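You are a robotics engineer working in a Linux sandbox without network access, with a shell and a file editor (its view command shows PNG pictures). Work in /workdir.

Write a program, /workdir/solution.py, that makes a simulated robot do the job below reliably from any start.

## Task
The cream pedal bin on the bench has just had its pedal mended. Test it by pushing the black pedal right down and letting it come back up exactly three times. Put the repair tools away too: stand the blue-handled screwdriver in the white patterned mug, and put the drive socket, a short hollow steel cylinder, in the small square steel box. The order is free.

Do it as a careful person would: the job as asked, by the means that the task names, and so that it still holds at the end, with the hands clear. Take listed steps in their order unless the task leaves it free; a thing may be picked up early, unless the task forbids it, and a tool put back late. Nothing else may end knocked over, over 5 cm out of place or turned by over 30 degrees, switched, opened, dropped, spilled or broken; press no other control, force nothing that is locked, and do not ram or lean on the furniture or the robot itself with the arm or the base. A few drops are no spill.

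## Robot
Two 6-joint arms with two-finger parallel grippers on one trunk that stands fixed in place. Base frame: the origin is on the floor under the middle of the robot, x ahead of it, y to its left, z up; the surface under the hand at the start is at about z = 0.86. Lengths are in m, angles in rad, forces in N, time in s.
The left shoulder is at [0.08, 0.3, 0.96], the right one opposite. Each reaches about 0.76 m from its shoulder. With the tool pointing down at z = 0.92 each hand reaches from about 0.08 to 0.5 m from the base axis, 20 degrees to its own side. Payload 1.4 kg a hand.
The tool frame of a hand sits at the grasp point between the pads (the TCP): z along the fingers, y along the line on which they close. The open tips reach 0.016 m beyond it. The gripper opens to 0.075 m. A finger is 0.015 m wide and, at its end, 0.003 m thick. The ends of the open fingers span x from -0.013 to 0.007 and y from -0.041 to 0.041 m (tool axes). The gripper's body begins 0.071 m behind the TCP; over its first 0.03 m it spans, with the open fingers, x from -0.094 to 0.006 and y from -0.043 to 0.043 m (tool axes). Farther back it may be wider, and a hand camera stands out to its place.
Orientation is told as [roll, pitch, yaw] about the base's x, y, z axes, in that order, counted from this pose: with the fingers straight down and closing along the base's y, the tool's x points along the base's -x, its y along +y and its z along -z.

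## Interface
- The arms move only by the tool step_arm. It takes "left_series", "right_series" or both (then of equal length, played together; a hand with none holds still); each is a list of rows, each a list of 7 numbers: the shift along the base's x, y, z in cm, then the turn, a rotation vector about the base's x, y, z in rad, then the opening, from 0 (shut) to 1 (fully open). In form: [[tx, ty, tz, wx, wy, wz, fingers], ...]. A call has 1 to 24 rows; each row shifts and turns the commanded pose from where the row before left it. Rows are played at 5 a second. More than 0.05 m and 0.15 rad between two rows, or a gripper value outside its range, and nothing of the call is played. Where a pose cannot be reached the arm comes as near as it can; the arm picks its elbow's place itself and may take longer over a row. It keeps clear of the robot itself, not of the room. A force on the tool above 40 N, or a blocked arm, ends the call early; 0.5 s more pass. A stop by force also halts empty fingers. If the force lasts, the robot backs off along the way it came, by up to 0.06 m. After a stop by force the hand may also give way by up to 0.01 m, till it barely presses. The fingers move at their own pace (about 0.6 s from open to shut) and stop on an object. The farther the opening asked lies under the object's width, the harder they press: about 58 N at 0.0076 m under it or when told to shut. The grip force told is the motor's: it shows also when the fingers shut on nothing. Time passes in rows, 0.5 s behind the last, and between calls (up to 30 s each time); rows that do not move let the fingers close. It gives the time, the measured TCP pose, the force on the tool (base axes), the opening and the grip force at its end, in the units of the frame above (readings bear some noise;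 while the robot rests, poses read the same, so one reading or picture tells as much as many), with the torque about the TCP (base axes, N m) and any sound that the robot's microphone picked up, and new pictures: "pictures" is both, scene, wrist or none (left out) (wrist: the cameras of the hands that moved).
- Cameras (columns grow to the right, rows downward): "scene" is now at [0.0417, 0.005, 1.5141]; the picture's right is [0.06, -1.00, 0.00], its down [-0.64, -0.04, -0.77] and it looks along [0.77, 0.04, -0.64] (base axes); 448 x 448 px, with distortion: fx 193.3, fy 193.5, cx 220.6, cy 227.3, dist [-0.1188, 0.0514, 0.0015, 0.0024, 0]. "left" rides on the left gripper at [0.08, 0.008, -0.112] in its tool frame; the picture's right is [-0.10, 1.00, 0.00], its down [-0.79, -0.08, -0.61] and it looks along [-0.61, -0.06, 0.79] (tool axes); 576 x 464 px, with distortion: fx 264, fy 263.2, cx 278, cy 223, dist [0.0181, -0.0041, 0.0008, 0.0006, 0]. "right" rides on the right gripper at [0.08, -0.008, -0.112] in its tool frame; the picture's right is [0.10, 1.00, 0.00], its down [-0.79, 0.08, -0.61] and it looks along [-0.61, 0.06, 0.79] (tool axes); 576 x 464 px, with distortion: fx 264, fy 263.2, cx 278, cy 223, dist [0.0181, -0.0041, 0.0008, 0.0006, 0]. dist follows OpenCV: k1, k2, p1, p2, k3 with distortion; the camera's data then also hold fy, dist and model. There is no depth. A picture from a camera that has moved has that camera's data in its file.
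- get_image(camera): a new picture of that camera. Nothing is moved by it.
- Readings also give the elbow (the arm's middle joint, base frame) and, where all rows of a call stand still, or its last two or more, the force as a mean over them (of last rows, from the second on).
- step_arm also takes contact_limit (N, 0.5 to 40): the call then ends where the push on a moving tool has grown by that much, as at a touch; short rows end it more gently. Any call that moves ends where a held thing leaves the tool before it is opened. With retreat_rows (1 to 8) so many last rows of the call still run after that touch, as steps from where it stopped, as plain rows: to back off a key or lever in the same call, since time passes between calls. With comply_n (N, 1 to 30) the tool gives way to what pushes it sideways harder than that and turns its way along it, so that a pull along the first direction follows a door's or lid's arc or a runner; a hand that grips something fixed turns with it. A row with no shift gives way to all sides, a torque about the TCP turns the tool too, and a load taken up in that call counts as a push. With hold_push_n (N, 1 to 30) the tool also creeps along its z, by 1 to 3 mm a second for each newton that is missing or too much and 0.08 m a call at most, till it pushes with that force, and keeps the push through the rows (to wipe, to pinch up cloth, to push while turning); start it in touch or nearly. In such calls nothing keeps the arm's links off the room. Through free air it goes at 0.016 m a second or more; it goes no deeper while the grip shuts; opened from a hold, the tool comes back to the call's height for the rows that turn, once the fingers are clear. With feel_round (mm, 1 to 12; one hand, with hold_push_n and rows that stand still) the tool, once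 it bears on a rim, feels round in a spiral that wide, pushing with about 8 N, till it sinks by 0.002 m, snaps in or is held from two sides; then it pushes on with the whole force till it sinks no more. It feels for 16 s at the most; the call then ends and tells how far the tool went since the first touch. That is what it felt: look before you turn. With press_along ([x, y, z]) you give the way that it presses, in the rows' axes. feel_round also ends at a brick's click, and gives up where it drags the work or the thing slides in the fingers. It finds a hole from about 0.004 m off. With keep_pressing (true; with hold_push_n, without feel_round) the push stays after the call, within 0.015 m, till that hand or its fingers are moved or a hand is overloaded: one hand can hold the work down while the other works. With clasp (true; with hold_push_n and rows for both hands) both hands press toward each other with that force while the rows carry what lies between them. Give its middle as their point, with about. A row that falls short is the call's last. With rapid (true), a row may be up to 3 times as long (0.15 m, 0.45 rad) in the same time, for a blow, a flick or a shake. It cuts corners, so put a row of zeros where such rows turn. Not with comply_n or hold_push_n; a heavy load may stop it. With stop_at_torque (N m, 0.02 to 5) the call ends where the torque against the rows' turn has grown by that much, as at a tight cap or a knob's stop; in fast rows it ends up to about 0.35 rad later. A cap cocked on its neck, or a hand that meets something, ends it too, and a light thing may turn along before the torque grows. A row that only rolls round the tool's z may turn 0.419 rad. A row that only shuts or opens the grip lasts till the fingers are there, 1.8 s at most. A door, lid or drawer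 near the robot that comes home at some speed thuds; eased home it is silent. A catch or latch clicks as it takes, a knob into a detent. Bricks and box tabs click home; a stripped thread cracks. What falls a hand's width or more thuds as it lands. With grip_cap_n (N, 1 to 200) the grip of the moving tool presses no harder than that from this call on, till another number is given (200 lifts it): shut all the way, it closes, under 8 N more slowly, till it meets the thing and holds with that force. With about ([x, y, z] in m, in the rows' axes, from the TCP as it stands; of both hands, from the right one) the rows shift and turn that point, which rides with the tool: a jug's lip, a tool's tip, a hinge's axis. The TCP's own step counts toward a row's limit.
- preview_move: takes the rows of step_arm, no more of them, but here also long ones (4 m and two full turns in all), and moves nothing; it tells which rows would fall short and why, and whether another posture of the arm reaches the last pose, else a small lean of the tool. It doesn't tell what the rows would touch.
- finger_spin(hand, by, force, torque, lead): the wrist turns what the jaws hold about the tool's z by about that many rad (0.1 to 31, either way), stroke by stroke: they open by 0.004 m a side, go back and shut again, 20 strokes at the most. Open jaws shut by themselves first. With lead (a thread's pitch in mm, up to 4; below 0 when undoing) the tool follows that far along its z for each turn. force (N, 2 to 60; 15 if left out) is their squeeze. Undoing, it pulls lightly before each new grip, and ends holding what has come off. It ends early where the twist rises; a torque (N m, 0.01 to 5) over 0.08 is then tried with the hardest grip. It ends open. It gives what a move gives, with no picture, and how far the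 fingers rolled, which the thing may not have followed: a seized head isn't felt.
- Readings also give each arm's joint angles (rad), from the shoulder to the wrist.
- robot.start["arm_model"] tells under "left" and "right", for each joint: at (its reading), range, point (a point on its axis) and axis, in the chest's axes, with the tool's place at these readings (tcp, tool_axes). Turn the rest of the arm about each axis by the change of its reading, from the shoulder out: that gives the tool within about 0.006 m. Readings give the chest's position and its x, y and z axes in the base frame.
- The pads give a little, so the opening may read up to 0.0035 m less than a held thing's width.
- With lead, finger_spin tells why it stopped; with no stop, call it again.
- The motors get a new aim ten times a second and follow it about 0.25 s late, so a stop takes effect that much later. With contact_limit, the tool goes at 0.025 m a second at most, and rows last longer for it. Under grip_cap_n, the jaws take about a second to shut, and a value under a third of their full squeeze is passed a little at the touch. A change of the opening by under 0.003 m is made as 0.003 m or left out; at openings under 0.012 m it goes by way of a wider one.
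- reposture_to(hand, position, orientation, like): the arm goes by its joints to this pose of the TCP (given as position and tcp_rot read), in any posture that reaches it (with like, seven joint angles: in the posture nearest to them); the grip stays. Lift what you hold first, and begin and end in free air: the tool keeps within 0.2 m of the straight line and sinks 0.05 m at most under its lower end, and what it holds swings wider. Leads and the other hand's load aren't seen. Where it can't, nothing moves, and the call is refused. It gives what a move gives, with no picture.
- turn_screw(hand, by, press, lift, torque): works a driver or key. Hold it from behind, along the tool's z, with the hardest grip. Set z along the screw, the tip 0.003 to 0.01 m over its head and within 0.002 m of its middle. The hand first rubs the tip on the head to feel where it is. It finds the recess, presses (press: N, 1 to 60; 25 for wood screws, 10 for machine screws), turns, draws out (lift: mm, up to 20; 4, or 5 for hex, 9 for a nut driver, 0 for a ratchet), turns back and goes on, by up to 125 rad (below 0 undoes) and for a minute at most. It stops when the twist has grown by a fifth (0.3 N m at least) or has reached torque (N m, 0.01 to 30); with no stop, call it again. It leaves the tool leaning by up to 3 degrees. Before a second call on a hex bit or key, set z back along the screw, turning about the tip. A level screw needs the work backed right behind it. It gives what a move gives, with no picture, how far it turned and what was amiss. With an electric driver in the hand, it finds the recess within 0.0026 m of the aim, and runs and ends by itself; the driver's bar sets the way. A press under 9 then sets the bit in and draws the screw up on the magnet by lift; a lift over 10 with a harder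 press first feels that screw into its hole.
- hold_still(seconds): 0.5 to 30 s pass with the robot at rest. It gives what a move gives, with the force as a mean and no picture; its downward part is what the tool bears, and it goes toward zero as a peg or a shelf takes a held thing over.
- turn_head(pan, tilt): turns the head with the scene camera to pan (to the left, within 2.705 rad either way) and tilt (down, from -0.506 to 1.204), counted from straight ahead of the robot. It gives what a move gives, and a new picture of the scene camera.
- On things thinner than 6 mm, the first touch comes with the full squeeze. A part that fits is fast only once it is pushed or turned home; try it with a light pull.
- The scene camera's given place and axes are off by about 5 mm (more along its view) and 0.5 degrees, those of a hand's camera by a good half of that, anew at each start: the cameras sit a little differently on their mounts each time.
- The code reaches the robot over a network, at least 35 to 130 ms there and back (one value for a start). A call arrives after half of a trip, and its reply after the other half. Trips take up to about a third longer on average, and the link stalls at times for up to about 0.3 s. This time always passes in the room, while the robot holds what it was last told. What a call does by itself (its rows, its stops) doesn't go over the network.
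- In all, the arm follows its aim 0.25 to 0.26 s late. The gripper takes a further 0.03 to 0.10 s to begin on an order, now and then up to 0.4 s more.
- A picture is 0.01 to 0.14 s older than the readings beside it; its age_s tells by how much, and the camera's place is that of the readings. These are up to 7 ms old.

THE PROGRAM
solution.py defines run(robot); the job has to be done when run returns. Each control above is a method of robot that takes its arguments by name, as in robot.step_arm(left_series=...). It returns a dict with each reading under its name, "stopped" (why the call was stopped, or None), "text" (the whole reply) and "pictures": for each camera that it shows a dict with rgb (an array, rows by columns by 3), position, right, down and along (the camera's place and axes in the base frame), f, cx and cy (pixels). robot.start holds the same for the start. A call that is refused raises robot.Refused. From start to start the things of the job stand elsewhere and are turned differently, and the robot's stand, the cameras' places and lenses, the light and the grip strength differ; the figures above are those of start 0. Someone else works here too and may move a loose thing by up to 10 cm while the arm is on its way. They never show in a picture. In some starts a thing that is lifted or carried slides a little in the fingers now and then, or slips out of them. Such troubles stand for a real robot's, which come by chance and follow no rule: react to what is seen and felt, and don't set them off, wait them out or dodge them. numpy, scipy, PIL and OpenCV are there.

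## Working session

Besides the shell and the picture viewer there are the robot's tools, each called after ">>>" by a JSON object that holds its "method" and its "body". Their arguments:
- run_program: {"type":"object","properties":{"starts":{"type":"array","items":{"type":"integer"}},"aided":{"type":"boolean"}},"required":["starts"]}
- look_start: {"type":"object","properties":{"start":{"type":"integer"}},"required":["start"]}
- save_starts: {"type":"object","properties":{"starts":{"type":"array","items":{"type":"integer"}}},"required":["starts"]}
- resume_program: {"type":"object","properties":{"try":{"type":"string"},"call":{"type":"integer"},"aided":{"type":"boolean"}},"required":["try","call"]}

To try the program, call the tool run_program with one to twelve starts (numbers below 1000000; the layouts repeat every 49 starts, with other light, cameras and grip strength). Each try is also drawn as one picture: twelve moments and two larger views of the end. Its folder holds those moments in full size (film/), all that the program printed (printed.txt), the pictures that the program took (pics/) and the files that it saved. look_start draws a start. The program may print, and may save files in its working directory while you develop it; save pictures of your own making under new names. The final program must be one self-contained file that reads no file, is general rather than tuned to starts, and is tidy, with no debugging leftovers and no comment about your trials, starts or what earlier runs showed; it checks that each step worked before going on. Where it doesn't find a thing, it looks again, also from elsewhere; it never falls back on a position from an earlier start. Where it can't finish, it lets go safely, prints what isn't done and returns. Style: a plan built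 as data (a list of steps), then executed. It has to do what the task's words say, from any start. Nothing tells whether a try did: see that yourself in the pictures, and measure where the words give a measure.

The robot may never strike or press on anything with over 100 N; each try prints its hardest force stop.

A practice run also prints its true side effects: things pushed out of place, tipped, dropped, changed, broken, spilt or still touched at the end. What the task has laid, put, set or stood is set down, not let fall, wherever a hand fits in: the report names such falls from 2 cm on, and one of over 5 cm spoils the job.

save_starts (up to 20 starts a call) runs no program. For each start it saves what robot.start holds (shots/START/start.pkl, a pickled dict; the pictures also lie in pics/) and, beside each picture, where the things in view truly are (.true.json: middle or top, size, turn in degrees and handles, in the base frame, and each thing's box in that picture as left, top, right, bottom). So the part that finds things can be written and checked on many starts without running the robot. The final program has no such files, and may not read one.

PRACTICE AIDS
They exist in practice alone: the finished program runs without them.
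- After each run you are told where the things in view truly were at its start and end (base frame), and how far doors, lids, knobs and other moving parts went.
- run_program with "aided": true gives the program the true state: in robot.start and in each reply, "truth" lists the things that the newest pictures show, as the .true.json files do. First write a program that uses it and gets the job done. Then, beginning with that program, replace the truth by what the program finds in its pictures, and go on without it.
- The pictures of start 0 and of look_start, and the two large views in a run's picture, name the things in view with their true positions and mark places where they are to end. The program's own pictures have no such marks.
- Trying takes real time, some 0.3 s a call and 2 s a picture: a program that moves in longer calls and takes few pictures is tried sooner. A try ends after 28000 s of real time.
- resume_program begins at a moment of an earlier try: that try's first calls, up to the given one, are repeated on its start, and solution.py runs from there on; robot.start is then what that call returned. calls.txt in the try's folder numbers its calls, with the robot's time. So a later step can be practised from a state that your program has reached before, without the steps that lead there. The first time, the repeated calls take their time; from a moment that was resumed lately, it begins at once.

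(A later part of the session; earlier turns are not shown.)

```bash
cd /workdir; ls; ls runs | tail -5; wc -l src/*.py; cat src/core.py
```

```text
__pycache__
bench0.pkl
build.py
cam.py
dev.py
dump.py
dump2.py
extra
gmask.pkl
gt.py
kin.py
map0.pkl
mkmap.py
mkmap2.py
pics
rec.py
reg.py
runs
sheet.py
shots
solution.py
src
start0
tl.py
tr.py
viz
vz.py
016_start19
016_start26
016_start27
016_start32
017_start32
  326 src/core.py
  352 src/job.py
  203 src/plan.py
  271 src/vision.py
 1152 total
"""Put the socket and the screwdriver away, then test the bin's pedal three times.

The head camera finds the things roughly. The hand's camera then places each one
relative to the fingers, by fitting its known outline. Heights are found by touch.
PLAN, at the end of the file, lists the steps.
"""
from collections import namedtuple
from itertools import product

import cv2
import numpy as np
from scipy.spatial.transform import Rotation

NOTES = []  # dev
def note(*a): NOTES.append((len(REC.LOG), a))  # dev
# ---------------------------------------------------------------- geometry

TABLE = 0.86
X, Y, Z = np.eye(3)
FINGERS_DOWN = np.diag([-1.0, 1.0, -1.0])

# An obstacle, as an upright cylinder. Where something may stick out of it, only the
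# share `trust` of a sideways gap counts.
Post = namedtuple("Post", "x y radius top trust", defaults=[1.0])


class Trouble(Exception):
    """A step did not come out as expected."""


def norm(v):
    return np.linalg.norm(v, axis=-1)


def unit(v):
    return v / (norm(v)[..., None] + 1e-12)


def level(angle):
    """Horizontal unit vectors with these headings."""
    angle = np.asarray(angle, float)
    return np.stack([np.cos(angle), np.sin(angle), 0 * angle], -1)


def heading(v):
    return np.arctan2(v[..., 1], v[..., 0])


def turn(axis, angle=1.0):
    """Rotation matrices for the rotation vectors axis * angle."""
    vectors = np.asarray(axis, float) * np.asarray(angle, float)[..., None]
    return Rotation.from_rotvec(vectors.reshape(-1, 3)).as_matrix().reshape(vectors.shape + (3,))


def turn_between(first, second):
    """The rotation vector that takes one orientation to the other."""
    return Rotation.from_matrix(second @ first.T).as_rotvec()


def leaning(azimuth, tilt, roll=0.0):
    """Tool orientation with the fingers tilted from straight down toward an azimuth."""
    return turn(Z, azimuth) @ turn(-Y, tilt) @ FINGERS_DOWN @ turn(Z, roll)


def grid(*ranges):
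    """All combinations of the given values, one array for each range."""
    return [a.ravel() for a in np.meshgrid(*ranges, indexing="ij")]


def gap_to(posts, centres, radii):
    """Least distance from spheres to the posts."""
    gap = np.full(centres.shape[:-2], 1.0)
    for post in posts:
        side = (np.hypot(centres[..., 0] - post.x, centres[..., 1] - post.y) - post.radius - radii) * post.trust
        gap = np.minimum(gap, np.maximum(side, centres[..., 2] - post.top - radii).min(-1))
    return gap


# ---------------------------------------------------------------- the arms

SHOULDER_PLACE = np.array([0.06, 0.3, 0.96])
SHOULDER, UPPER_ARM, WRIST, HAND, HAND_OFFSET = 0.02, 0.264, 0.074, 0.1663, 0.044
FOREARM, FOREARM_BEND = np.hypot(0.245, 0.06), np.arctan2(0.06, 0.245)
JOINT_LOW = np.array([-2.583, -1.536, 0.035, -1.536, 0.035, -2.06])
JOINT_HIGH = np.array([3.019, 2.06, 3.054, 1.536, 3.107, 2.06])
STIFFNESS = np.array([80.0, 80.0, 80.0, 10.0, 10.0, 10.0])  # N m / rad
LAG_AT_REST = 0.175  # rad; a joint that lags by 0.2 counts as blocked
FULL_OPENING = 0.075
FINGERTIP = np.array([0.0, 0.0, 0.015])
HAND_CAMERA = np.array([0.08, 0.0, -0.112])

# Spheres (x, y, z, radius) in the tool frame; a finger's y counts from its pad.
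FINGER_SPHERES = np.array([[-0.002, 0.0, 0.009, 0.007], [-0.005, 0.002, -0.018, 0.009],
                           [-0.006, 0.004, -0.05, 0.012], [-0.035, 0.004, -0.052, 0.012]])
BODY_SPHERES = np.array([[x, y, -0.09, 0.025] for x, y in product((-0.016, -0.044, -0.072), (-0.022, 0.022))]
                        + [[-0.044, 0, -0.125, 0.036], [-0.044, 0, -0.166, 0.04],
                           [0.035, 0, -0.12, 0.016], [*HAND_CAMERA, 0.02]])
NO_LOAD = np.zeros((0, 4))


class Arm:
    """Kinematics of one arm, and its moves. `aim` mirrors the commanded pose."""

    def __init__(self, body, name):
        self.body, self.name = body, name
        self.side = 1.0 if name == "left" else -1.0
        self.base = SHOULDER_PLACE * [1, self.side, 1]
        self.aim = self.pose
        self.grip = min(self.opening / FULL_OPENING, 1.0)
        self.load = NO_LOAD
        self.in_step = True

    @property
    def pose(self):
        state = self.body.state
        turned = Rotation.from_euler("xyz", state[self.name + "_tcp_rot"]).as_matrix()
        return np.array(state[self.name + "_position"]), turned @ FINGERS_DOWN

    @property
    def opening(self):
        return self.body.state[self.name + "_opening"]

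    def azimuth(self, point):
        return heading(point - self.base)

    def forward(self, q):
        """Tool position and orientation, and the places of elbow and wrist."""
        q = np.asarray(q, float)
        out = level(-self.side * q[..., 0])
        across = np.cross(Z, out)

        def along(angle):
            return np.sin(angle)[..., None] * out + np.cos(angle)[..., None] * Z

        pitch = q[..., 1] + q[..., 2] + q[..., 3]
        elbow = self.base + SHOULDER * out + UPPER_ARM * along(q[..., 1])
        wrist = elbow + FOREARM * along(q[..., 1] + q[..., 2] - FOREARM_BEND)
        yaw, roll = self.side * (q[..., 4:5] - np.pi / 2), -self.side * q[..., 5:6]
        z = np.cos(yaw) * along(pitch) + np.sin(yaw) * across
        y = np.cos(yaw) * across - np.sin(yaw) * along(pitch)
        x = along(pitch + np.pi / 2)
        x, y = np.cos(roll) * x + np.sin(roll) * y, np.cos(roll) * y - np.sin(roll) * x
        position = wrist + WRIST * along(pitch) + HAND * z + HAND_OFFSET * x
        return position, np.stack([x, y, z], -1), elbow, wrist

    def inverse(self, position, orientation):
        """Joint angles, and how far they stay from their limits (below 0: out of reach)."""
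        x, z = orientation[..., 0], orientation[..., 2]
        centre = position - HAND * z - HAND_OFFSET * x - self.base
        out = level(heading(centre))
        across = np.cross(Z, out)
        yaw = np.arcsin(np.clip((z * across).sum(-1), -1, 1))
        pitch = (np.arctan2((z * out).sum(-1), z[..., 2]) + np.pi / 2) % (2 * np.pi) - np.pi / 2
        sin, cos = np.sin(pitch), np.cos(pitch)
        far, high = (centre * out).sum(-1) - SHOULDER - WRIST * sin, centre[..., 2] - WRIST * cos
        fold = (far ** 2 + high ** 2 - UPPER_ARM ** 2 - FOREARM ** 2) / (2 * UPPER_ARM * FOREARM)
        bend = np.arccos(np.clip(fold, -1, 1))
        lift = np.arctan2(far, high) - np.arctan2(FOREARM * np.sin(bend), UPPER_ARM + FOREARM * np.cos(bend))
        ahead = sin[..., None] * out + cos[..., None] * Z
        x0 = cos[..., None] * out - sin[..., None] * Z
        y0 = np.cos(yaw)[..., None] * across - np.sin(yaw)[..., None] * ahead
        roll = np.arctan2((x * y0).sum(-1), (x * x0).sum(-1))
        q = np.stack([-self.side * heading(centre), lift, bend + FOREARM_BEND, pitch - lift - bend - FOREARM_BEND,
                      np.pi / 2 + self.side * yaw, -self.side * roll], -1)
        room = np.minimum(q - JOINT_LOW, JOINT_HIGH - q).min(-1)
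        return q, np.minimum(room, np.where(fold < 1, bend / 2, 1 - fold))

    def torques(self, q, force):
        """Joint torques that make the fingertips push with this force."""
        nudged = np.asarray(q)[..., None, :] + 1e-4 * np.vstack([np.zeros(6), np.eye(6)])
        position, orientation, _, _ = self.forward(nudged)
        tips = position + orientation @ FINGERTIP
        return ((tips[..., 1:, :] - tips[..., :1, :]) @ force) / 1e-4

    def clearance(self, q, posts, opening=None, load=None, at_work=False):
        """Least gap to the bench and the posts. At work, fingers and load may touch the bench."""
        position, orientation, elbow, wrist = self.forward(q)
        finger = FINGER_SPHERES + [0, (self.grip * FULL_OPENING if opening is None else opening) / 2, 0, 0]
        spheres = np.vstack([BODY_SPHERES, finger, finger * [1, -1, 1, 1], self.load if load is None else load])
        hand = position[..., None, :] + spheres[:, :3] @ np.swapaxes(orientation, -1, -2)
        centres = np.concatenate([np.stack([elbow, (elbow + wrist) / 2, wrist], -2), hand], -2)
        radii = np.r_[0.05, 0.04, 0.04, spheres[:, 3]]
        height = (centres[..., 2] - TABLE - radii)[..., :3 + len(BODY_SPHERES) if at_work else None]
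        return np.minimum(gap_to(posts, centres, radii), height.min(-1))

    def rows(self, poses):
        """step_arm rows that lead from the commanded pose through the given ones."""
        poses = [self.aim] + list(poses)
        return [[*map(float, (b[0] - a[0]) * 100), *map(float, turn_between(a[1], b[1])), float(self.grip)]
                for a, b in zip(poses, poses[1:])]

    def play(self, poses):
        self.body.play({self: poses})

    def straight(self, position, orientation=None, step=0.03):
        """Poses along a straight line from the commanded pose."""
        start, turned = self.aim
        swing = np.zeros(3) if orientation is None else turn_between(turned, orientation)
        count = int(max(norm(position - start) / step, norm(swing) / 0.12)) + 1
        return [(start + (position - start) * k, turn(swing, k) @ turned) for k in np.arange(1, count + 1) / count]

    def swing(self, corners, step=0.045):
        """Poses along straight joint moves from the commanded pose through the corners."""
        corners = [self.inverse(*self.aim)[0], *corners]
        fine = np.vstack([np.linspace(a, b, 80) for a, b in zip(corners, corners[1:])])
        position, orientation, _, _ = self.forward(fine)
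        turned = Rotation.from_matrix(orientation[1:] @ np.swapaxes(orientation[:-1], 1, 2)).magnitude()
        effort = np.r_[0, np.cumsum(np.maximum(norm(np.diff(position, axis=0)) / step, turned / (3 * step)))]
        marks = np.linspace(0, effort[-1], int(effort[-1]) + 2)[1:]
        q = np.stack([np.interp(marks, effort, angles) for angles in fine.T], -1)
        return list(zip(*self.forward(q)[:2]))

    def route(self, goal, posts):
        """Corners of a short joint path that keeps clear, and low while something is held."""
        start = self.inverse(*self.aim)[0]
        random = np.random.default_rng(0)
        spread = random.random((400, 1, 1)) * [0.3, 0.6, 0.6, 0.6, 0.2, 0.3]
        vias = start + (goal - start) * np.array([[0.2], [0.8]]) + spread * random.normal(size=(400, 2, 6))
        corners = np.concatenate([np.tile(start, (400, 1, 1)), vias.clip(JOINT_LOW + 0.05, JOINT_HIGH - 0.05),
                                  np.tile(goal, (400, 1, 1))], 1)
        corners[0, 1:3] = start + (goal - start) * np.array([[0.2], [0.8]])
        paths = np.concatenate([np.linspace(corners[:, k], corners[:, k + 1], n, axis=1)
                                for k, n in enumerate((6, 14, 6))], 1)
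        gaps = self.clearance(paths, posts)
        position, orientation, _, _ = self.forward(paths)
        travelled = norm(np.diff(position, axis=1)).cumsum(1)
        ends = np.minimum(gaps[:, :1] + 0.3 * travelled, gaps[:, -1:] + 0.3 * (travelled[:, -1:] - travelled))
        squeeze = np.maximum(np.minimum(ends, 0.04) - gaps[:, 1:], 0).max(1)
        astray = (norm(self.inverse(position, orientation)[0] - paths) > 0.01).any(1) | (position[..., 0] < 0).any(1)
        cost = norm(np.diff(paths, axis=1)).sum(1) + 2 * travelled[:, -1] + 150 * squeeze + 100 * astray
        cost += 10 * position[..., 2].mean(1) * bool(len(self.load))
        best = cost.argmin()
        if gaps[best].min() < min(gaps[0, 0], gaps[0, -1], 0.015) - 0.008:
            raise Trouble(f"the {self.name} arm finds no clear way")
        return corners[best, 1:]

    def travel(self, position, orientation, posts):
        """Go through free air to a pose, and come to rest there."""
        goal, room = self.inverse(position, orientation)
        if room < 0:
            raise Trouble(f"the {self.name} arm cannot reach there")
        self.get_in_step()
        poses = self.swing(self.route(goal, posts), 0.035 if len(self.load) else 0.045)
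        self.play(poses + poses[-1:])

    def move(self, position, orientation=None, step=0.03):
        self.play(self.straight(position, orientation, step))

    def glide(self, position, orientation, step=0.02):
        """Go straight to a pose nearby. The joints are soft, so the command keeps its lead over the reading."""
        poses = self.straight(position + self.aim[0] - self.pose[0], orientation, step)
        self.play(poses + poses[-1:])

    def settle(self, position, across):
        """Shift the command until the reading lies on the line through a position along `across`."""
        for _ in range(2):
            error = np.cross(across, np.cross(position - self.pose[0], across))
            if norm(error) > 0.003:
                self.move(self.aim[0] + error * min(1.0, 0.015 / norm(error)))

    def lower(self, goal, down, doubt):
        """Go down toward a goal that is known to within `doubt` until the tool stops following, and ease off.
        Gives how far short of the goal it stopped."""
        lost = 0.0
        while (goal - self.pose[0]) @ down > -0.02 - doubt:
            before = self.pose[0]
            stride = np.clip((goal - before) @ down - doubt, 0.006, 0.03)
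            self.move(self.aim[0] + stride * down, step=max(stride / 3.9, 0.0035))
            missed = stride - (self.pose[0] - before) @ down
            lost = lost + missed if missed > 0.002 else 0.0
            note("lower", stride, missed, (goal - self.pose[0]) @ down)  # dev
            if lost > 0.009:
                self.move(self.aim[0] - (lost - 0.002) * down)
                return (goal - self.pose[0]) @ down
        raise Trouble(f"the {self.name} hand meets nothing where it should")

    def lags_for(self, q, force):
        """How far the command must lead each joint to push down with a force, and the most that can be had.
        Leaning the push forward spares the weak wrist; it leans no more than it must."""
        slopes, headings = grid(np.linspace(0.1, 0.45, 8), np.arange(0, 2 * np.pi, 0.2))
        pushes = slopes[:, None] * level(headings) - Z
        lags = (self.torques(q, pushes.T) / STIFFNESS[:, None]).T
        most = LAG_AT_REST / np.abs(lags).max(1)
        best = np.argmin(slopes + 0.02 * force / most + np.maximum(force - most, 0))
        return lags[best] * min(force, most[best]), most.max()

        self.grip = opening / FULL_OPENING
        self.play([self.aim] * 2)

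    def get_in_step(self):
        """After a stop the commanded pose is known only roughly; in free air, set it anew."""
        if not self.in_step:
            position, orientation = self.pose
            angles = Rotation.from_matrix(orientation @ FINGERS_DOWN).as_euler("xyz")
            self.body.call("reposture_to", hand=self.name, position=position.tolist(), orientation=angles.tolist())
            self.aim, self.in_step = (position, orientation), True


class Body:
    """The link to the robot, with its latest readings."""

    def __init__(self, robot):
        self.robot, self.state, self.sounds = robot, dict(robot.start), ""
        self.arms = [Arm(self, "left"), Arm(self, "right")]

    def call(self, control, **arguments):
        try:
            reply = getattr(self.robot, control)(**arguments)
        except self.robot.Refused as refusal:
            raise Trouble(f"{control} was refused: {refusal}") from None
        self.state.update(reply)
        self.sounds += str(reply.get("heard") or "")
        return reply

    def play(self, moves):
        """Lead each of the given arms through its list of poses, all at once."""
        for first in range(0, max(map(len, moves.values())), 24):
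            count = min(24, max(map(len, moves.values())) - first)
            parts = {arm: (poses + poses[-1:] * (first + count))[first:first + count] for arm, poses in moves.items()}
            reply = self.call("step_arm", **{arm.name + "_series": arm.rows(poses) for arm, poses in parts.items()})
            for arm, poses in parts.items():
                arm.aim = arm.pose if reply["stopped"] else poses[-1]
                arm.in_step &= not reply["stopped"]
            if reply["stopped"]:
                raise Trouble(reply["stopped"])
```

```bash
cd /workdir; cat src/job.py
```

```text
from vision import *  # dev

# ---------------------------------------------------------------- the job

THINGS = ["pedal", "mug", "screwdriver", "box", "socket"]
HEAD_TILT = 0.85
NEAR = 0.04


def thing_of(name, fit):
    if name == "mug":
        return Thing(fit.position + MUG_HEIGHT * (fit.orientation[:, 2] - Z), Z)
    return Thing(fit.position, Z if name == "socket" else level(heading(fit.orientation[:, 0])))


def on_bench(name, thing):
    """The thing at the height at which it must really rest."""
    return Thing(np.r_[thing.position[:2], TABLE + SHAPES[name].rest], thing.axis)


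class Job:
    def __init__(self, robot):
        self.body = Body(robot)
        self.arms = self.body.arms
        self.pan = self.body.state["head pan, tilt"][0]
        self.things, self.lost, self.edge = {}, set(THINGS), None
        self.holds = {}  # arm: name of the tool, and where it lies in the tool frame
        self.parks = {arm: np.array([-abs(arm.azimuth(arm.aim[0])) - 1.05, 0.05, 1.65, 1.1, np.pi / 2, 0])
                      for arm in self.arms}
        self.stowed, self.presses = set(), 0

    # ---- looking

    def picture(self, camera):
        return self.body.call("get_image", camera=camera)["pictures"][camera]

    def head_view(self):
        hidden = [part for arm in self.arms for part in arm_outline(arm)]
        return View(self.picture("scene"), 0.55 * level(self.pan), 0.35, hidden)

    def hand_view(self, arm, point):
        return View(self.picture(arm.name), point, 0.1, hand_outline(arm) + load_outline(arm))

    def glance(self):
        """Place the things on the bench anew from a head picture. One that an arm hides keeps its place."""
        view = self.head_view()
        for name in THINGS:
            if name in self.stowed or any(name == held for held, _ in self.holds.values()):
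                continue
            shape, fits = SHAPES[name], []
            known = name not in self.lost
            if known:
                place = on_bench(name, self.things[name])
                covered = view.sample(view.seen, place.position + shape.edges[:, 0] @ turn(Z, heading(place.axis)).T)
                fits = view.fits(name, FROM_HEAD, place.position, 0.13)
            if not known or covered.mean() > 0.9:
                if not fits or fits[0].score < shape.good:
                    fits = view.fits(name, FROM_HEAD, 0.55 * level(self.pan) + (TABLE + shape.rest) * Z, 0.6)
                if fits and fits[0].score >= shape.good:
                    self.things[name] = on_bench(name, thing_of(name, fits[0]))
                    self.lost.discard(name)
                else:
                    self.lost.add(name)
                note("glance", name, fits[0] if fits else None)  # dev
            if name == "pedal" and name in self.things:
                pedal = self.things[name]
                self.edge = self.edge or front_edge(view, pedal)
                beyond = block([self.edge, self.edge + 0.35], [-0.7, 0.7], -shape.rest) @ turn(Z, heading(pedal.axis)).T
                view.hide(bin_outline(pedal) + [pedal.position + beyond])

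    def spot(self, view, name, hint=None):
        """Find a thing in a hand's picture: where it was just seen, or else around its known place."""
        shape, expected = SHAPES[name], self.things[name]
        fit = hint and view.refine(shape, hint, FOLLOWING)
        if not fit or fit.score < max(shape.good, 0.6 * hint.score):
            hint = hint or Fit(0, expected.position, turn(Z, heading(expected.axis)))
            fit = view.fits(name, FROM_HAND, hint.position, 0.13, hint)[0]
        note("spot", name, fit)  # dev
        if fit.score < shape.good:
            raise Trouble(f"the hand's camera does not see the {name}")
        self.things[name] = on_bench(name, thing_of(name, fit))
        return fit

    def survey(self):
        self.body.call("turn_head", pan=self.pan, tilt=HEAD_TILT)
        self.glance()
        if self.lost:
            raise Trouble(f"not found: {', '.join(sorted(self.lost))}")

    # ---- moving

    def posts(self):
        return posts_of(self.things, self.stowed | {name for name, _ in self.holds.values()})

    def raise_hands(self):
        """Lift both hands from where they start, and swing them out of the head's view."""
        for arm in self.arms:
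            arm.get_in_step()
        self.body.play({arm: arm.straight(arm.aim[0] + 0.08 * Z, step=0.045) for arm in self.arms})
        self.body.play({arm: arm.swing([self.parks[arm]]) for arm in self.arms})

    def park(self, keep=None):
        for arm in self.arms:
            position, orientation = arm.forward(self.parks[arm])[:2]
            if arm is not keep and norm(arm.aim[0] - position) > 0.03:
                arm.travel(position, orientation, self.posts())

    def close_in(self, name, choice):
        """Come near a pose that was planned for a thing, looking at the thing from two distances.
        Gives the pose that goes with the thing as the hand sees it; None if the plan no longer fits."""
        _, arm, position, orientation = choice
        planned, fit = self.things[name], None
        self.park(keep=arm)
        for distance in (HOVER, NEAR):
            camera = position + orientation @ HAND_CAMERA - planned.position
            while unit(camera + distance * way_out(orientation))[2] < 0.33 and distance < HOVER:
                distance += 0.01
            if fit:
                arm.glide(position + distance * way_out(orientation), orientation)
            else:
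                arm.travel(position + distance * way_out(orientation), orientation, self.posts())
            fit = self.spot(self.hand_view(arm, planned.position), name, fit)
            seen = thing_of(name, fit)
            spin = heading(turn(Z, -heading(planned.axis)) @ seen.axis) if name == "screwdriver" else 0.0
            if norm((seen.position - planned.position)[:2]) > 0.03 or abs(spin) > 0.25:
                arm.move(arm.aim[0] + (HOVER - distance) * way_out(orientation))
                return None
            position = seen.position + turn(Z, spin) @ (choice.position - planned.position)
            orientation = turn(Z, spin) @ choice.orientation
        return position, orientation

    def approach(self, name, choose):
        """Plan a pose at a thing and come near it; plan anew whenever the thing turns out to be elsewhere."""
        self.glance()
        if name in self.lost:
            raise Trouble(f"the {name} is not to be seen")
        for _ in range(4):
            choice = choose()
            if not np.isfinite(choice.cost):
                raise Trouble(f"no hand can work at the {name}")
            note("choice", name, choice)  # dev
            pose = self.close_in(name, choice)
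            if pose:
                return choice.arm, *pose
        raise Trouble(f"the {name} is not seen at any one place")

    # ---- the tools

    def pick_up(self, name):
        def choose():
            choice, self.direct = choose_grasp(self.arms, name, self.things)
            choice.arm.grip = WORK_OPENING / FULL_OPENING
            return choice

        arm, position, orientation = self.approach(name, choose)
        arm.glide(position, orientation, step=0.01)
        arm.settle(position, across=Z)
        hold = in_hand(Thing(grasp_centre(position, orientation), self.things[name].axis), *arm.pose)
        note("grasp", name, position, arm.pose[0], arm.aim[0])  # dev
        arm.set_grip(0.0)
        if not 0.015 < arm.opening < 0.034:
            arm.set_grip(WORK_OPENING)
            raise Trouble(f"the fingers did not get the {name}")
        hold = Thing(hold.position * [1, 0, 1], unit(hold.axis * [1, 0, 1]))
        self.holds[arm], arm.load = (name, hold), spheres_of(name, hold)
        arm.grasp_height = arm.pose[0][2]
        arm.move(arm.aim[0] + 0.045 * Z, step=0.015)
        return arm

    def let_go(self, arm, opening):
        del self.holds[arm]
        arm.load = NO_LOAD
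        arm.set_grip(opening)

    def set_down(self, arm, goal):
        """Set what is held on the bench at this tool pose."""
        name, hold = self.holds[arm]
        arm.travel(goal.position + 0.035 * Z, goal.orientation, self.posts())
        arm.lower(goal.position, -Z, 0.02)
        position, orientation = arm.pose
        axis = Z if name == "socket" else level(heading(orientation @ hold.axis))
        self.things[name] = on_bench(name, Thing(position + orientation @ hold.position, axis))
        self.let_go(arm, 0.05)
        arm.move(arm.aim[0] + HOVER * way_out(orientation), step=0.02)

    def put_in_box(self, arm):
        _, hold = self.holds[arm]
        upright = arm.aim[1]
        _, position, orientation = self.approach("box", lambda: into_box(arm, hold, upright, self.things))
        arm.glide(position + 0.032 * Z, orientation)
        arm.settle(position, across=Z)
        if arm.lower(position, -Z, 0.006) > 0.012:
            raise Trouble("the socket stops short of the box's floor")
        self.let_go(arm, 0.037)
        arm.move(arm.aim[0] + 0.035 * Z, step=0.012)
        arm.glide(position + HOVER * way_out(orientation), orientation)
        view = self.hand_view(arm, position)
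        box = self.spot(view, "box")
        fits = view.fits("boxed socket", FOLLOWING._replace(levels=[0.0], seeds=3), box.position + 0.018 * Z, 0.028)
        note("boxed", fits[:1])  # dev
        if not fits or fits[0].score < 0.25:
            raise Trouble("the socket is not seen in the box")

    def stand_in_mug(self, arm):
        self.glance()
        for _ in range(3):
            mug, goal = self.things["mug"], into_mug(arm, self.holds[arm][1], None, self.things)
            if not np.isfinite(goal.cost):
                raise Trouble("the screwdriver cannot be stood in the mug from this grasp")
            lookout = choose_view(arm, mug.position + 0.07 * Z, self.posts(), 0.2, 0.5,
                                  goal._replace(position=goal.position + 0.12 * Z))
            arm.travel(lookout.position, lookout.orientation, self.posts())
            self.measure_hold(arm, mug.position)
            seen = thing_of("mug", self.spot(self.hand_view(arm, mug.position), "mug"))
            if norm((seen.position - mug.position)[:2]) < 0.04:
                break
        goal = into_mug(arm, self.holds[arm][1], None, self.things)
        note("choice", "mug", goal)  # dev
        if not np.isfinite(goal.cost):
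            raise Trouble("the screwdriver cannot be stood in the mug from this grasp")
        position, down = goal.position + (seen.position[2] - TABLE) * Z, goal.orientation @ self.holds[arm][1].axis
        arm.travel(position - 0.135 * down, goal.orientation, self.posts())
        arm.glide(position - 0.12 * down, goal.orientation)
        arm.settle(position, across=down)
        self.picture("scene")  # dev
        if arm.lower(position, down, 0.015) > 0.025:
            raise Trouble("the screwdriver stops short of the mug's floor")
        self.picture("scene"), self.picture(arm.name)  # dev
        self.let_go(arm, WORK_OPENING)
        arm.move(arm.aim[0] - 0.07 * goal.orientation[:, 2] + 0.02 * Z, step=0.015)
        self.picture("scene"), self.picture(arm.name)  # dev

    def measure_hold(self, arm, around):
        """See how the screwdriver lies in the fingers now."""
        name, hold = self.holds[arm]
        position, orientation = arm.pose
        view = View(self.picture(arm.name), around, 0.1, hand_outline(arm))
        lying = Rotation.align_vectors([orientation @ hold.axis], [X])[0].as_matrix()
        fit = view.refine(SHAPES[name], Fit(0, position + orientation @ hold.position, lying), IN_HAND)
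        seen = in_hand(Thing(fit.position, fit.orientation[:, 0]), position, orientation)
        note("hold", fit.score, hold, seen)  # dev
        if fit.score > 0.25:
            self.holds[arm], arm.load = (name, seen), spheres_of(name, seen)

    def put_away(self, name):
        for _ in range(3):
            arm = next((arm for arm, (held, _) in self.holds.items() if held == name), None) or self.pick_up(name)
            hold = self.holds[arm][1]
            if self.direct and np.isfinite(INTO[name](arm, hold, arm.aim[1], self.things).cost):
                {"socket": self.put_in_box, "screwdriver": self.stand_in_mug}[name](arm)
                self.stowed.add(name)
                return
            relay = choose_relay(self.arms, arm, name, hold, arm.aim[1], self.things)
            note("choice", "relay", relay)  # dev
            if not np.isfinite(relay.cost):
                break
            self.set_down(arm, relay)
        raise Trouble(f"no hand can bring the {name} to the {HOME_OF[name]}")

    # ---- the pedal

    def lid_open(self):
        """Whether the head sees the bin's dark mouth in place of its lid."""
        view, pedal = self.head_view(), self.things["pedal"]
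        mouth = pedal.position - BIN_SETBACK * pedal.axis + circle(0.05, 12, 0.29)
        light = np.median(view.sample(view.tones, mouth)[..., 0])
        note("lid", light)  # dev
        return light < -0.2

    def press_pedal(self):
        def choose():
            choice = choose_press(self.arms, self.things)
            choice.arm.grip = 0.0
            return choice

        arm, position, orientation = self.approach("pedal", choose)
        arm.glide(position + 0.012 * Z, orientation, step=0.012)
        arm.settle(position, across=Z)
        arm.lower(position - 0.004 * Z, -Z, 0.006)
        touch, resting = arm.pose, arm.aim
        self.body.sounds = ""
        bias = arm.inverse(*resting)[0] - arm.inverse(*touch)[0]
        force, sunk = 8.0, 0.0
        try:
            for _ in range(16):
                q = arm.inverse(touch[0] - sunk * Z, touch[1])[0]
                lags, most = arm.lags_for(q, force)
                arm.play(arm.swing([q + lags], 0.02))
                tip = arm.pose[0] + arm.pose[1] @ FINGERTIP - touch[0] - touch[1] @ FINGERTIP
                note("push", force, most, lags, tip, self.body.sounds)  # dev
                sinking, sunk = -tip[2] - sunk, -tip[2]
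                if sinking < 0.002 and sunk > 0.024:
                    break
                if sinking < 0.004:
                    force = min(force + 2.5, most)
            opened = self.lid_open()
        finally:
            self.presses += "click" in self.body.sounds
        arm.play(arm.swing([arm.inverse(touch[0] + 0.004 * Z, touch[1])[0]], 0.008))
        arm.glide(position + NEAR * way_out(orientation), orientation)
        note("released", self.body.sounds)  # dev
        if self.lid_open():
            raise Trouble("the lid has not come down")

    # ---- running the plan

    def recover(self):
        """After a trouble: note what has left the fingers, back away from the bench and clear the view."""
        for arm in self.arms:
            if arm in self.holds and arm.opening < 0.012:
                name, hold = self.holds[arm]
                position, orientation = arm.pose
                self.things[name] = on_bench(name, Thing(position + orientation @ hold.position, self.things[name].axis))
                self.lost.add(name)
                self.let_go(arm, 0.0)
            if norm(arm.aim[0] - arm.forward(self.parks[arm])[0]) > 0.03:
                arm.move(arm.aim[0] + (0.06 * Z if arm in self.holds else 0.07 * way_out(arm.aim[1])), step=0.02)
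            arm.get_in_step()
        self.park(keep=next(iter(self.holds), None))

    def attempt(self, step):
        for _ in range(step.tries):
            try:
                step.action(self, *step.arguments)
                return True
            except Trouble as trouble:
                print(f"{step.words}: {trouble}")
            try:
                self.recover()
            except Trouble as trouble:
                print(f"backing away: {trouble}")
        return False


Step = namedtuple("Step", "words action arguments tries")

PLAN = [
    Step("clear the view", Job.raise_hands, (), 1),
    Step("find the things", Job.survey, (), 2),
    Step("put the socket in the box", Job.put_away, ("socket",), 3),
    Step("stand the screwdriver in the mug", Job.put_away, ("screwdriver",), 3),
    Step("first press of the pedal", Job.press_pedal, (), 1),
    Step("second press of the pedal", Job.press_pedal, (), 1),
    Step("third press of the pedal", Job.press_pedal, (), 1),
    Step("take the hands away", Job.park, (), 2),
]


def run(robot):
    job = Job(robot)
    undone = [step.words for step in PLAN if not job.attempt(step)]
    print("Not done: " + "; ".join(undone) if undone else "All done.")
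```

```bash
cd /workdir; cat src/plan.py
```

```text
from core import *  # dev

# ---------------------------------------------------------------- choosing poses

# position: the socket's middle, the screwdriver's grip point, the middle of the pedal's top, the foot
# of mug and box. axis: the socket's own, toward the screwdriver's tip, from the bin to its pedal.
Thing = namedtuple("Thing", "position axis")
Choice = namedtuple("Choice", "cost arm position orientation")

HOME_OF = {"socket": "box", "screwdriver": "mug"}
TIP_REACH, BUTT_REACH = 0.133, 0.037  # from the screwdriver's grip point
MUG_HEIGHT, MUG_FLOOR, BOX_FLOOR = 0.105, 0.006, 0.003
BIN_SETBACK, PEDAL_TRAVEL = 0.15, 0.026
HOVER, WORK_OPENING = 0.09, 0.06


def standing(thing):
    return abs(thing.axis[2]) > 0.7


def spheres_of(name, thing):
    """Spheres that cover a tool."""
    stations = {"socket": [(0, 0.018)],
                "screwdriver": [(-0.025, 0.015), (0, 0.015), (0.03, 0.014), (0.06, 0.01), (0.095, 0.005),
                                (TIP_REACH - 0.004, 0.004)]}[name]
    return np.array([[*(thing.position + along * thing.axis), radius] for along, radius in stations])


def posts_of(things, without=()):
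    """The things on the bench as obstacles. The mug's handle may point any way."""
    posts = []
    for name, thing in things.items():
        x, y, z = thing.position
        if name == "pedal":
            posts.append(Post(*(thing.position - BIN_SETBACK * thing.axis)[:2], 0.125, TABLE + 0.39))
        if name in without:
            continue
        if name == "pedal":
            posts += [Post(*(thing.position + k * np.cross(Z, thing.axis))[:2], 0.026, z) for k in (-0.023, 0, 0.023)]
        elif name == "mug":
            posts.append(Post(x, y, 0.043, TABLE + MUG_HEIGHT, 0.5))
        elif name == "box":
            posts.append(Post(x, y, 0.04, TABLE + 0.025, 0.8))
        else:
            posts += [Post(x, y, radius, z + radius) for x, y, z, radius in spheres_of(name, thing)]
    return posts


def in_hand(thing, position, orientation):
    """A thing as seen from a tool pose."""
    return Thing((thing.position - position) @ orientation, thing.axis @ orientation)


def way_out(orientation):
    """The direction in which a hand backs away from the bench: up and along its fingers."""
    return unit(Z - orientation[..., 2])


def reach_cost(arm, waypoints, orientations, posts, opening=WORK_OPENING, load=NO_LOAD):
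    """How cramped the arm is at the worst waypoint, for each orientation; inf where it will not do."""
    q, room = arm.inverse(np.stack(np.broadcast_arrays(*waypoints)), orientations)
    room, gap = room.min(0), np.full(len(orientations), -1.0)
    reached = room > 0.03
    gap[reached] = arm.clearance(q[:, reached], posts, opening, load, at_work=True).min(0)
    twist = 0.5 * np.abs(q[0, :, 4] - np.pi / 2) + 0.1 * np.abs(q[0, :, 5])
    return np.where(gap > 0, 8 * np.maximum(0.22 - room, 0) + 80 * np.maximum(0.03 - gap, 0) + twist, np.inf)


def cheapest(arm, costs, positions, orientations):
    best = np.argmin(costs)
    return Choice(costs[best], arm, np.broadcast_to(positions, (len(costs), 3))[best], orientations[best])


def grasp_orientations(headings, pitches, banks):
    """Tool x toward the heading, banked about that line, pitched about the closing line."""
    return turn(Z, headings + np.pi) @ turn(X, banks) @ turn(-Y, pitches) @ FINGERS_DOWN


def grasp_points(positions, orientations):
    """Where the TCP goes. A leaning hand takes hold nearer its tips, which keeps its camera off the bench."""
    fingers = orientations[..., 2]
    return positions + 0.0055 * Z - 0.02 * (1 + fingers[..., 2:]) * fingers


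def grasp_centre(points, orientations):
    return points - grasp_points(np.zeros(3), orientations)


def grasp_cost(arm, positions, orientations, posts):
    points = grasp_points(positions, orientations)
    waypoints = [points, points + HOVER * way_out(orientations), points + 0.05 * Z]
    bank, tilt = orientations[:, 2, 1], 1 + orientations[:, 2, 2]
    return reach_cost(arm, waypoints, orientations, posts) + 6 * bank ** 2 + 2 * tilt


def into_box(arm, hold, orientation, things):
    """The tool pose that sets the socket, held at this orientation, on the floor of the box."""
    box = things["box"]
    spins, tilts = grid(np.arange(0, 2 * np.pi, 0.15), [0, -0.15, 0.15, -0.3, 0.3])
    orientations = turn(Z, spins) @ orientation @ turn(Y, tilts)
    positions = box.position + (BOX_FLOOR + 0.015) * Z - orientations @ hold.position
    costs = reach_cost(arm, [positions, positions + HOVER * way_out(orientations), positions + 0.05 * Z],
                       orientations, posts_of(things, ("socket", "box")), 0.04)
    diagonal = np.cos(4 * (heading(orientations[..., 1]) - heading(box.axis)))
    return cheapest(arm, costs + 6 * np.abs(tilts) + 0.1 * diagonal, positions, orientations)


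def into_mug(arm, hold, _, things):
    """The tool pose that stands the screwdriver on its tip in the mug. The tip has to be on the camera's side."""
    if hold.axis[0] < 0:
        return Choice(np.inf, arm, None, None)
    mug = things["mug"]
    out = level(arm.azimuth(mug.position))
    spins, leans, shifts = grid(np.arange(0, 2 * np.pi, 0.1), np.linspace(-0.3, 0.3, 7), [0.004, 0.014])
    upright = Rotation.align_vectors([-Z], [hold.axis])[0].as_matrix()
    orientations = turn(np.cross(Z, out), leans) @ turn(Z, spins) @ upright
    down = orientations @ hold.axis
    tips = mug.position + (MUG_FLOOR + 0.05) * Z - shifts[:, None] * out + 0.05 * down
    positions = tips - orientations @ (hold.position + TIP_REACH * hold.axis)
    waypoints = [positions, positions - 0.06 * down, positions - 0.125 * down, positions - 0.06 * orientations[..., 2]]
    costs = reach_cost(arm, waypoints, orientations, posts_of(things, ("screwdriver",)))
    return cheapest(arm, costs + 12 * leans ** 2 + 60 * shifts, positions, orientations)


INTO = {"socket": into_box, "screwdriver": into_mug}


def choose_grasp(arms, name, things):
    """The best grasp from which the tool can go home; failing that, the best grasp. Tells which it is."""
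    thing, posts = things[name], posts_of(things, (name,))
    direct, relayed = [], []
    if standing(thing):
        groups = [(np.arange(0, 2 * np.pi, 0.15), pitch, 0.0) for pitch in np.arange(0.0, 1.0, 0.07)]
    else:
        groups = [(heading(thing.axis) + flip, pitch, np.linspace(-0.6, 0.6, 13))
                  for flip, pitch in product((0, np.pi), np.arange(-0.45, 0.95, 0.15))]
    for arm, group in product(arms, groups):
        orientations = grasp_orientations(*grid(*group))
        grasp = cheapest(arm, grasp_cost(arm, thing.position, orientations, posts),
                         grasp_points(thing.position, orientations), orientations)
        if np.isfinite(grasp.cost):
            home = INTO[name](arm, in_hand(thing, grasp.position, grasp.orientation), grasp.orientation, things)
            direct.append(grasp._replace(cost=grasp.cost + home.cost))
            relayed.append(grasp._replace(cost=grasp.cost + 6))
    if not direct:
        raise Trouble(f"no hand can grasp the {name}")
    direct, relayed = (min(choices, key=lambda choice: choice.cost) for choices in (direct, relayed))
    return (direct, True) if direct.cost < relayed.cost else (relayed, False)


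def choose_relay(arms, arm, name, hold, orientation, things):
    """Where to set a tool down so that it can be taken again the right way round, nearer its home."""
    thing, home, front = things[name], things[HOME_OF[name]], things["pedal"].axis
    taker = min(arms, key=lambda other: norm(home.position - other.base))
    sideways = home.position - thing.position
    sideways = (sideways - (sideways @ front) * front) * [1, 1, 0]
    on_bench = [other.position for other in things.values()] + [spheres_of(name, thing)[-2:][0, :3]]
    room_in_front = max((point - thing.position) @ front for point in on_bench)
    shares, forths, spins = grid(np.linspace(-0.1, 0.8, 7), np.linspace(-0.03, room_in_front, 4),
                                 np.arange(0, 2 * np.pi, 0.2))
    spots = thing.position + shares[:, None] * sideways + forths[:, None] * front
    orientations = turn(Z, spins) @ orientation
    positions, posts = spots - orientations @ hold.position, posts_of(things, (name,))
    costs = reach_cost(arm, [positions, positions + HOVER * way_out(orientations), positions + 0.05 * Z],
                       orientations, posts, load=spheres_of(name, hold))
    if name == "socket":
        options = [grasp_orientations(taker.azimuth(spots) + np.pi, pitch, 0.0) for pitch in (0.2, 0.5, 0.8)]
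    else:
        options = [grasp_orientations(heading(orientations @ hold.axis), 0.0, bank) for bank in (0, -0.3, 0.3)]
    costs += 2 * np.min([grasp_cost(taker, spots, option, posts) for option in options], 0)
    return cheapest(arm, costs + 3 * norm(spots - thing.position), positions, orientations)


def choose_press(arms, things):
    """The tool pose on the pedal that lets a soft arm push hardest while keeping clear of the bin."""
    pedal, choices = things["pedal"], []
    for arm in arms:
        azimuth = arm.azimuth(pedal.position)
        swerves, tilts, rolls = grid(np.linspace(-0.4, 0.4, 5), np.arange(0.3, 1.3, 0.07), np.linspace(-1.6, 1.6, 9))
        orientations = leaning(azimuth + swerves, tilts, rolls)
        positions = pedal.position + 0.004 * Z - orientations @ FINGERTIP
        waypoints = [positions, positions + HOVER * way_out(orientations), positions - (PEDAL_TRAVEL + 0.005) * Z]
        costs = reach_cost(arm, waypoints, orientations, posts_of(things, ("pedal",)), 0.0)
        lags = np.abs(arm.torques(arm.inverse(positions, orientations)[0], -Z) / STIFFNESS)
        costs += 400 * lags[:, :3].max(1) + 100 * lags[:, 3:].max(1) + 0.1 * np.abs(rolls)
        choices.append(cheapest(arm, costs, positions, orientations))
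    return min(choices, key=lambda choice: choice.cost)


def choose_view(arm, point, posts, distance, steepness, near=None):
    """A pose from which the hand's camera has a clear sight of a point, looking down at about that slope."""
    swerves, tilts, rolls, sides, farther = grid(np.linspace(-0.9, 0.9, 7), np.arange(0.1, 1.3, 0.15),
                                                 np.linspace(-1.2, 1.2, 5), [-0.4, 0, 0.4], [1.0, 1.3, 1.7])
    orientations = leaning(arm.azimuth(point) + swerves, tilts, rolls)
    sights = (orientations @ unit(np.stack([0 * sides - 0.38, sides, 0 * sides + 1], -1))[..., None])[..., 0]
    positions = point - (distance * farther)[:, None] * sights - orientations @ HAND_CAMERA
    q, room = arm.inverse(positions, orientations)
    gap = arm.clearance(q, posts)
    costs = 4 * np.abs(np.arcsin(-sights[:, 2]) - steepness) + 2 * farther + 0.3 * np.abs(q[:, 5])
    costs += 0.5 * np.abs(q[:, 4] - np.pi / 2) + 60 * np.maximum(0.05 - gap, 0) + 2 * (sides == 0) * bool(len(arm.load))
    if near is not None:
        costs += 8 * norm(positions - near.position) + norm(q - arm.inverse(near.position, near.orientation)[0])
    return cheapest(arm, np.where((room > 0.1) & (gap > 0.025), costs, np.inf), positions, orientations)
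```

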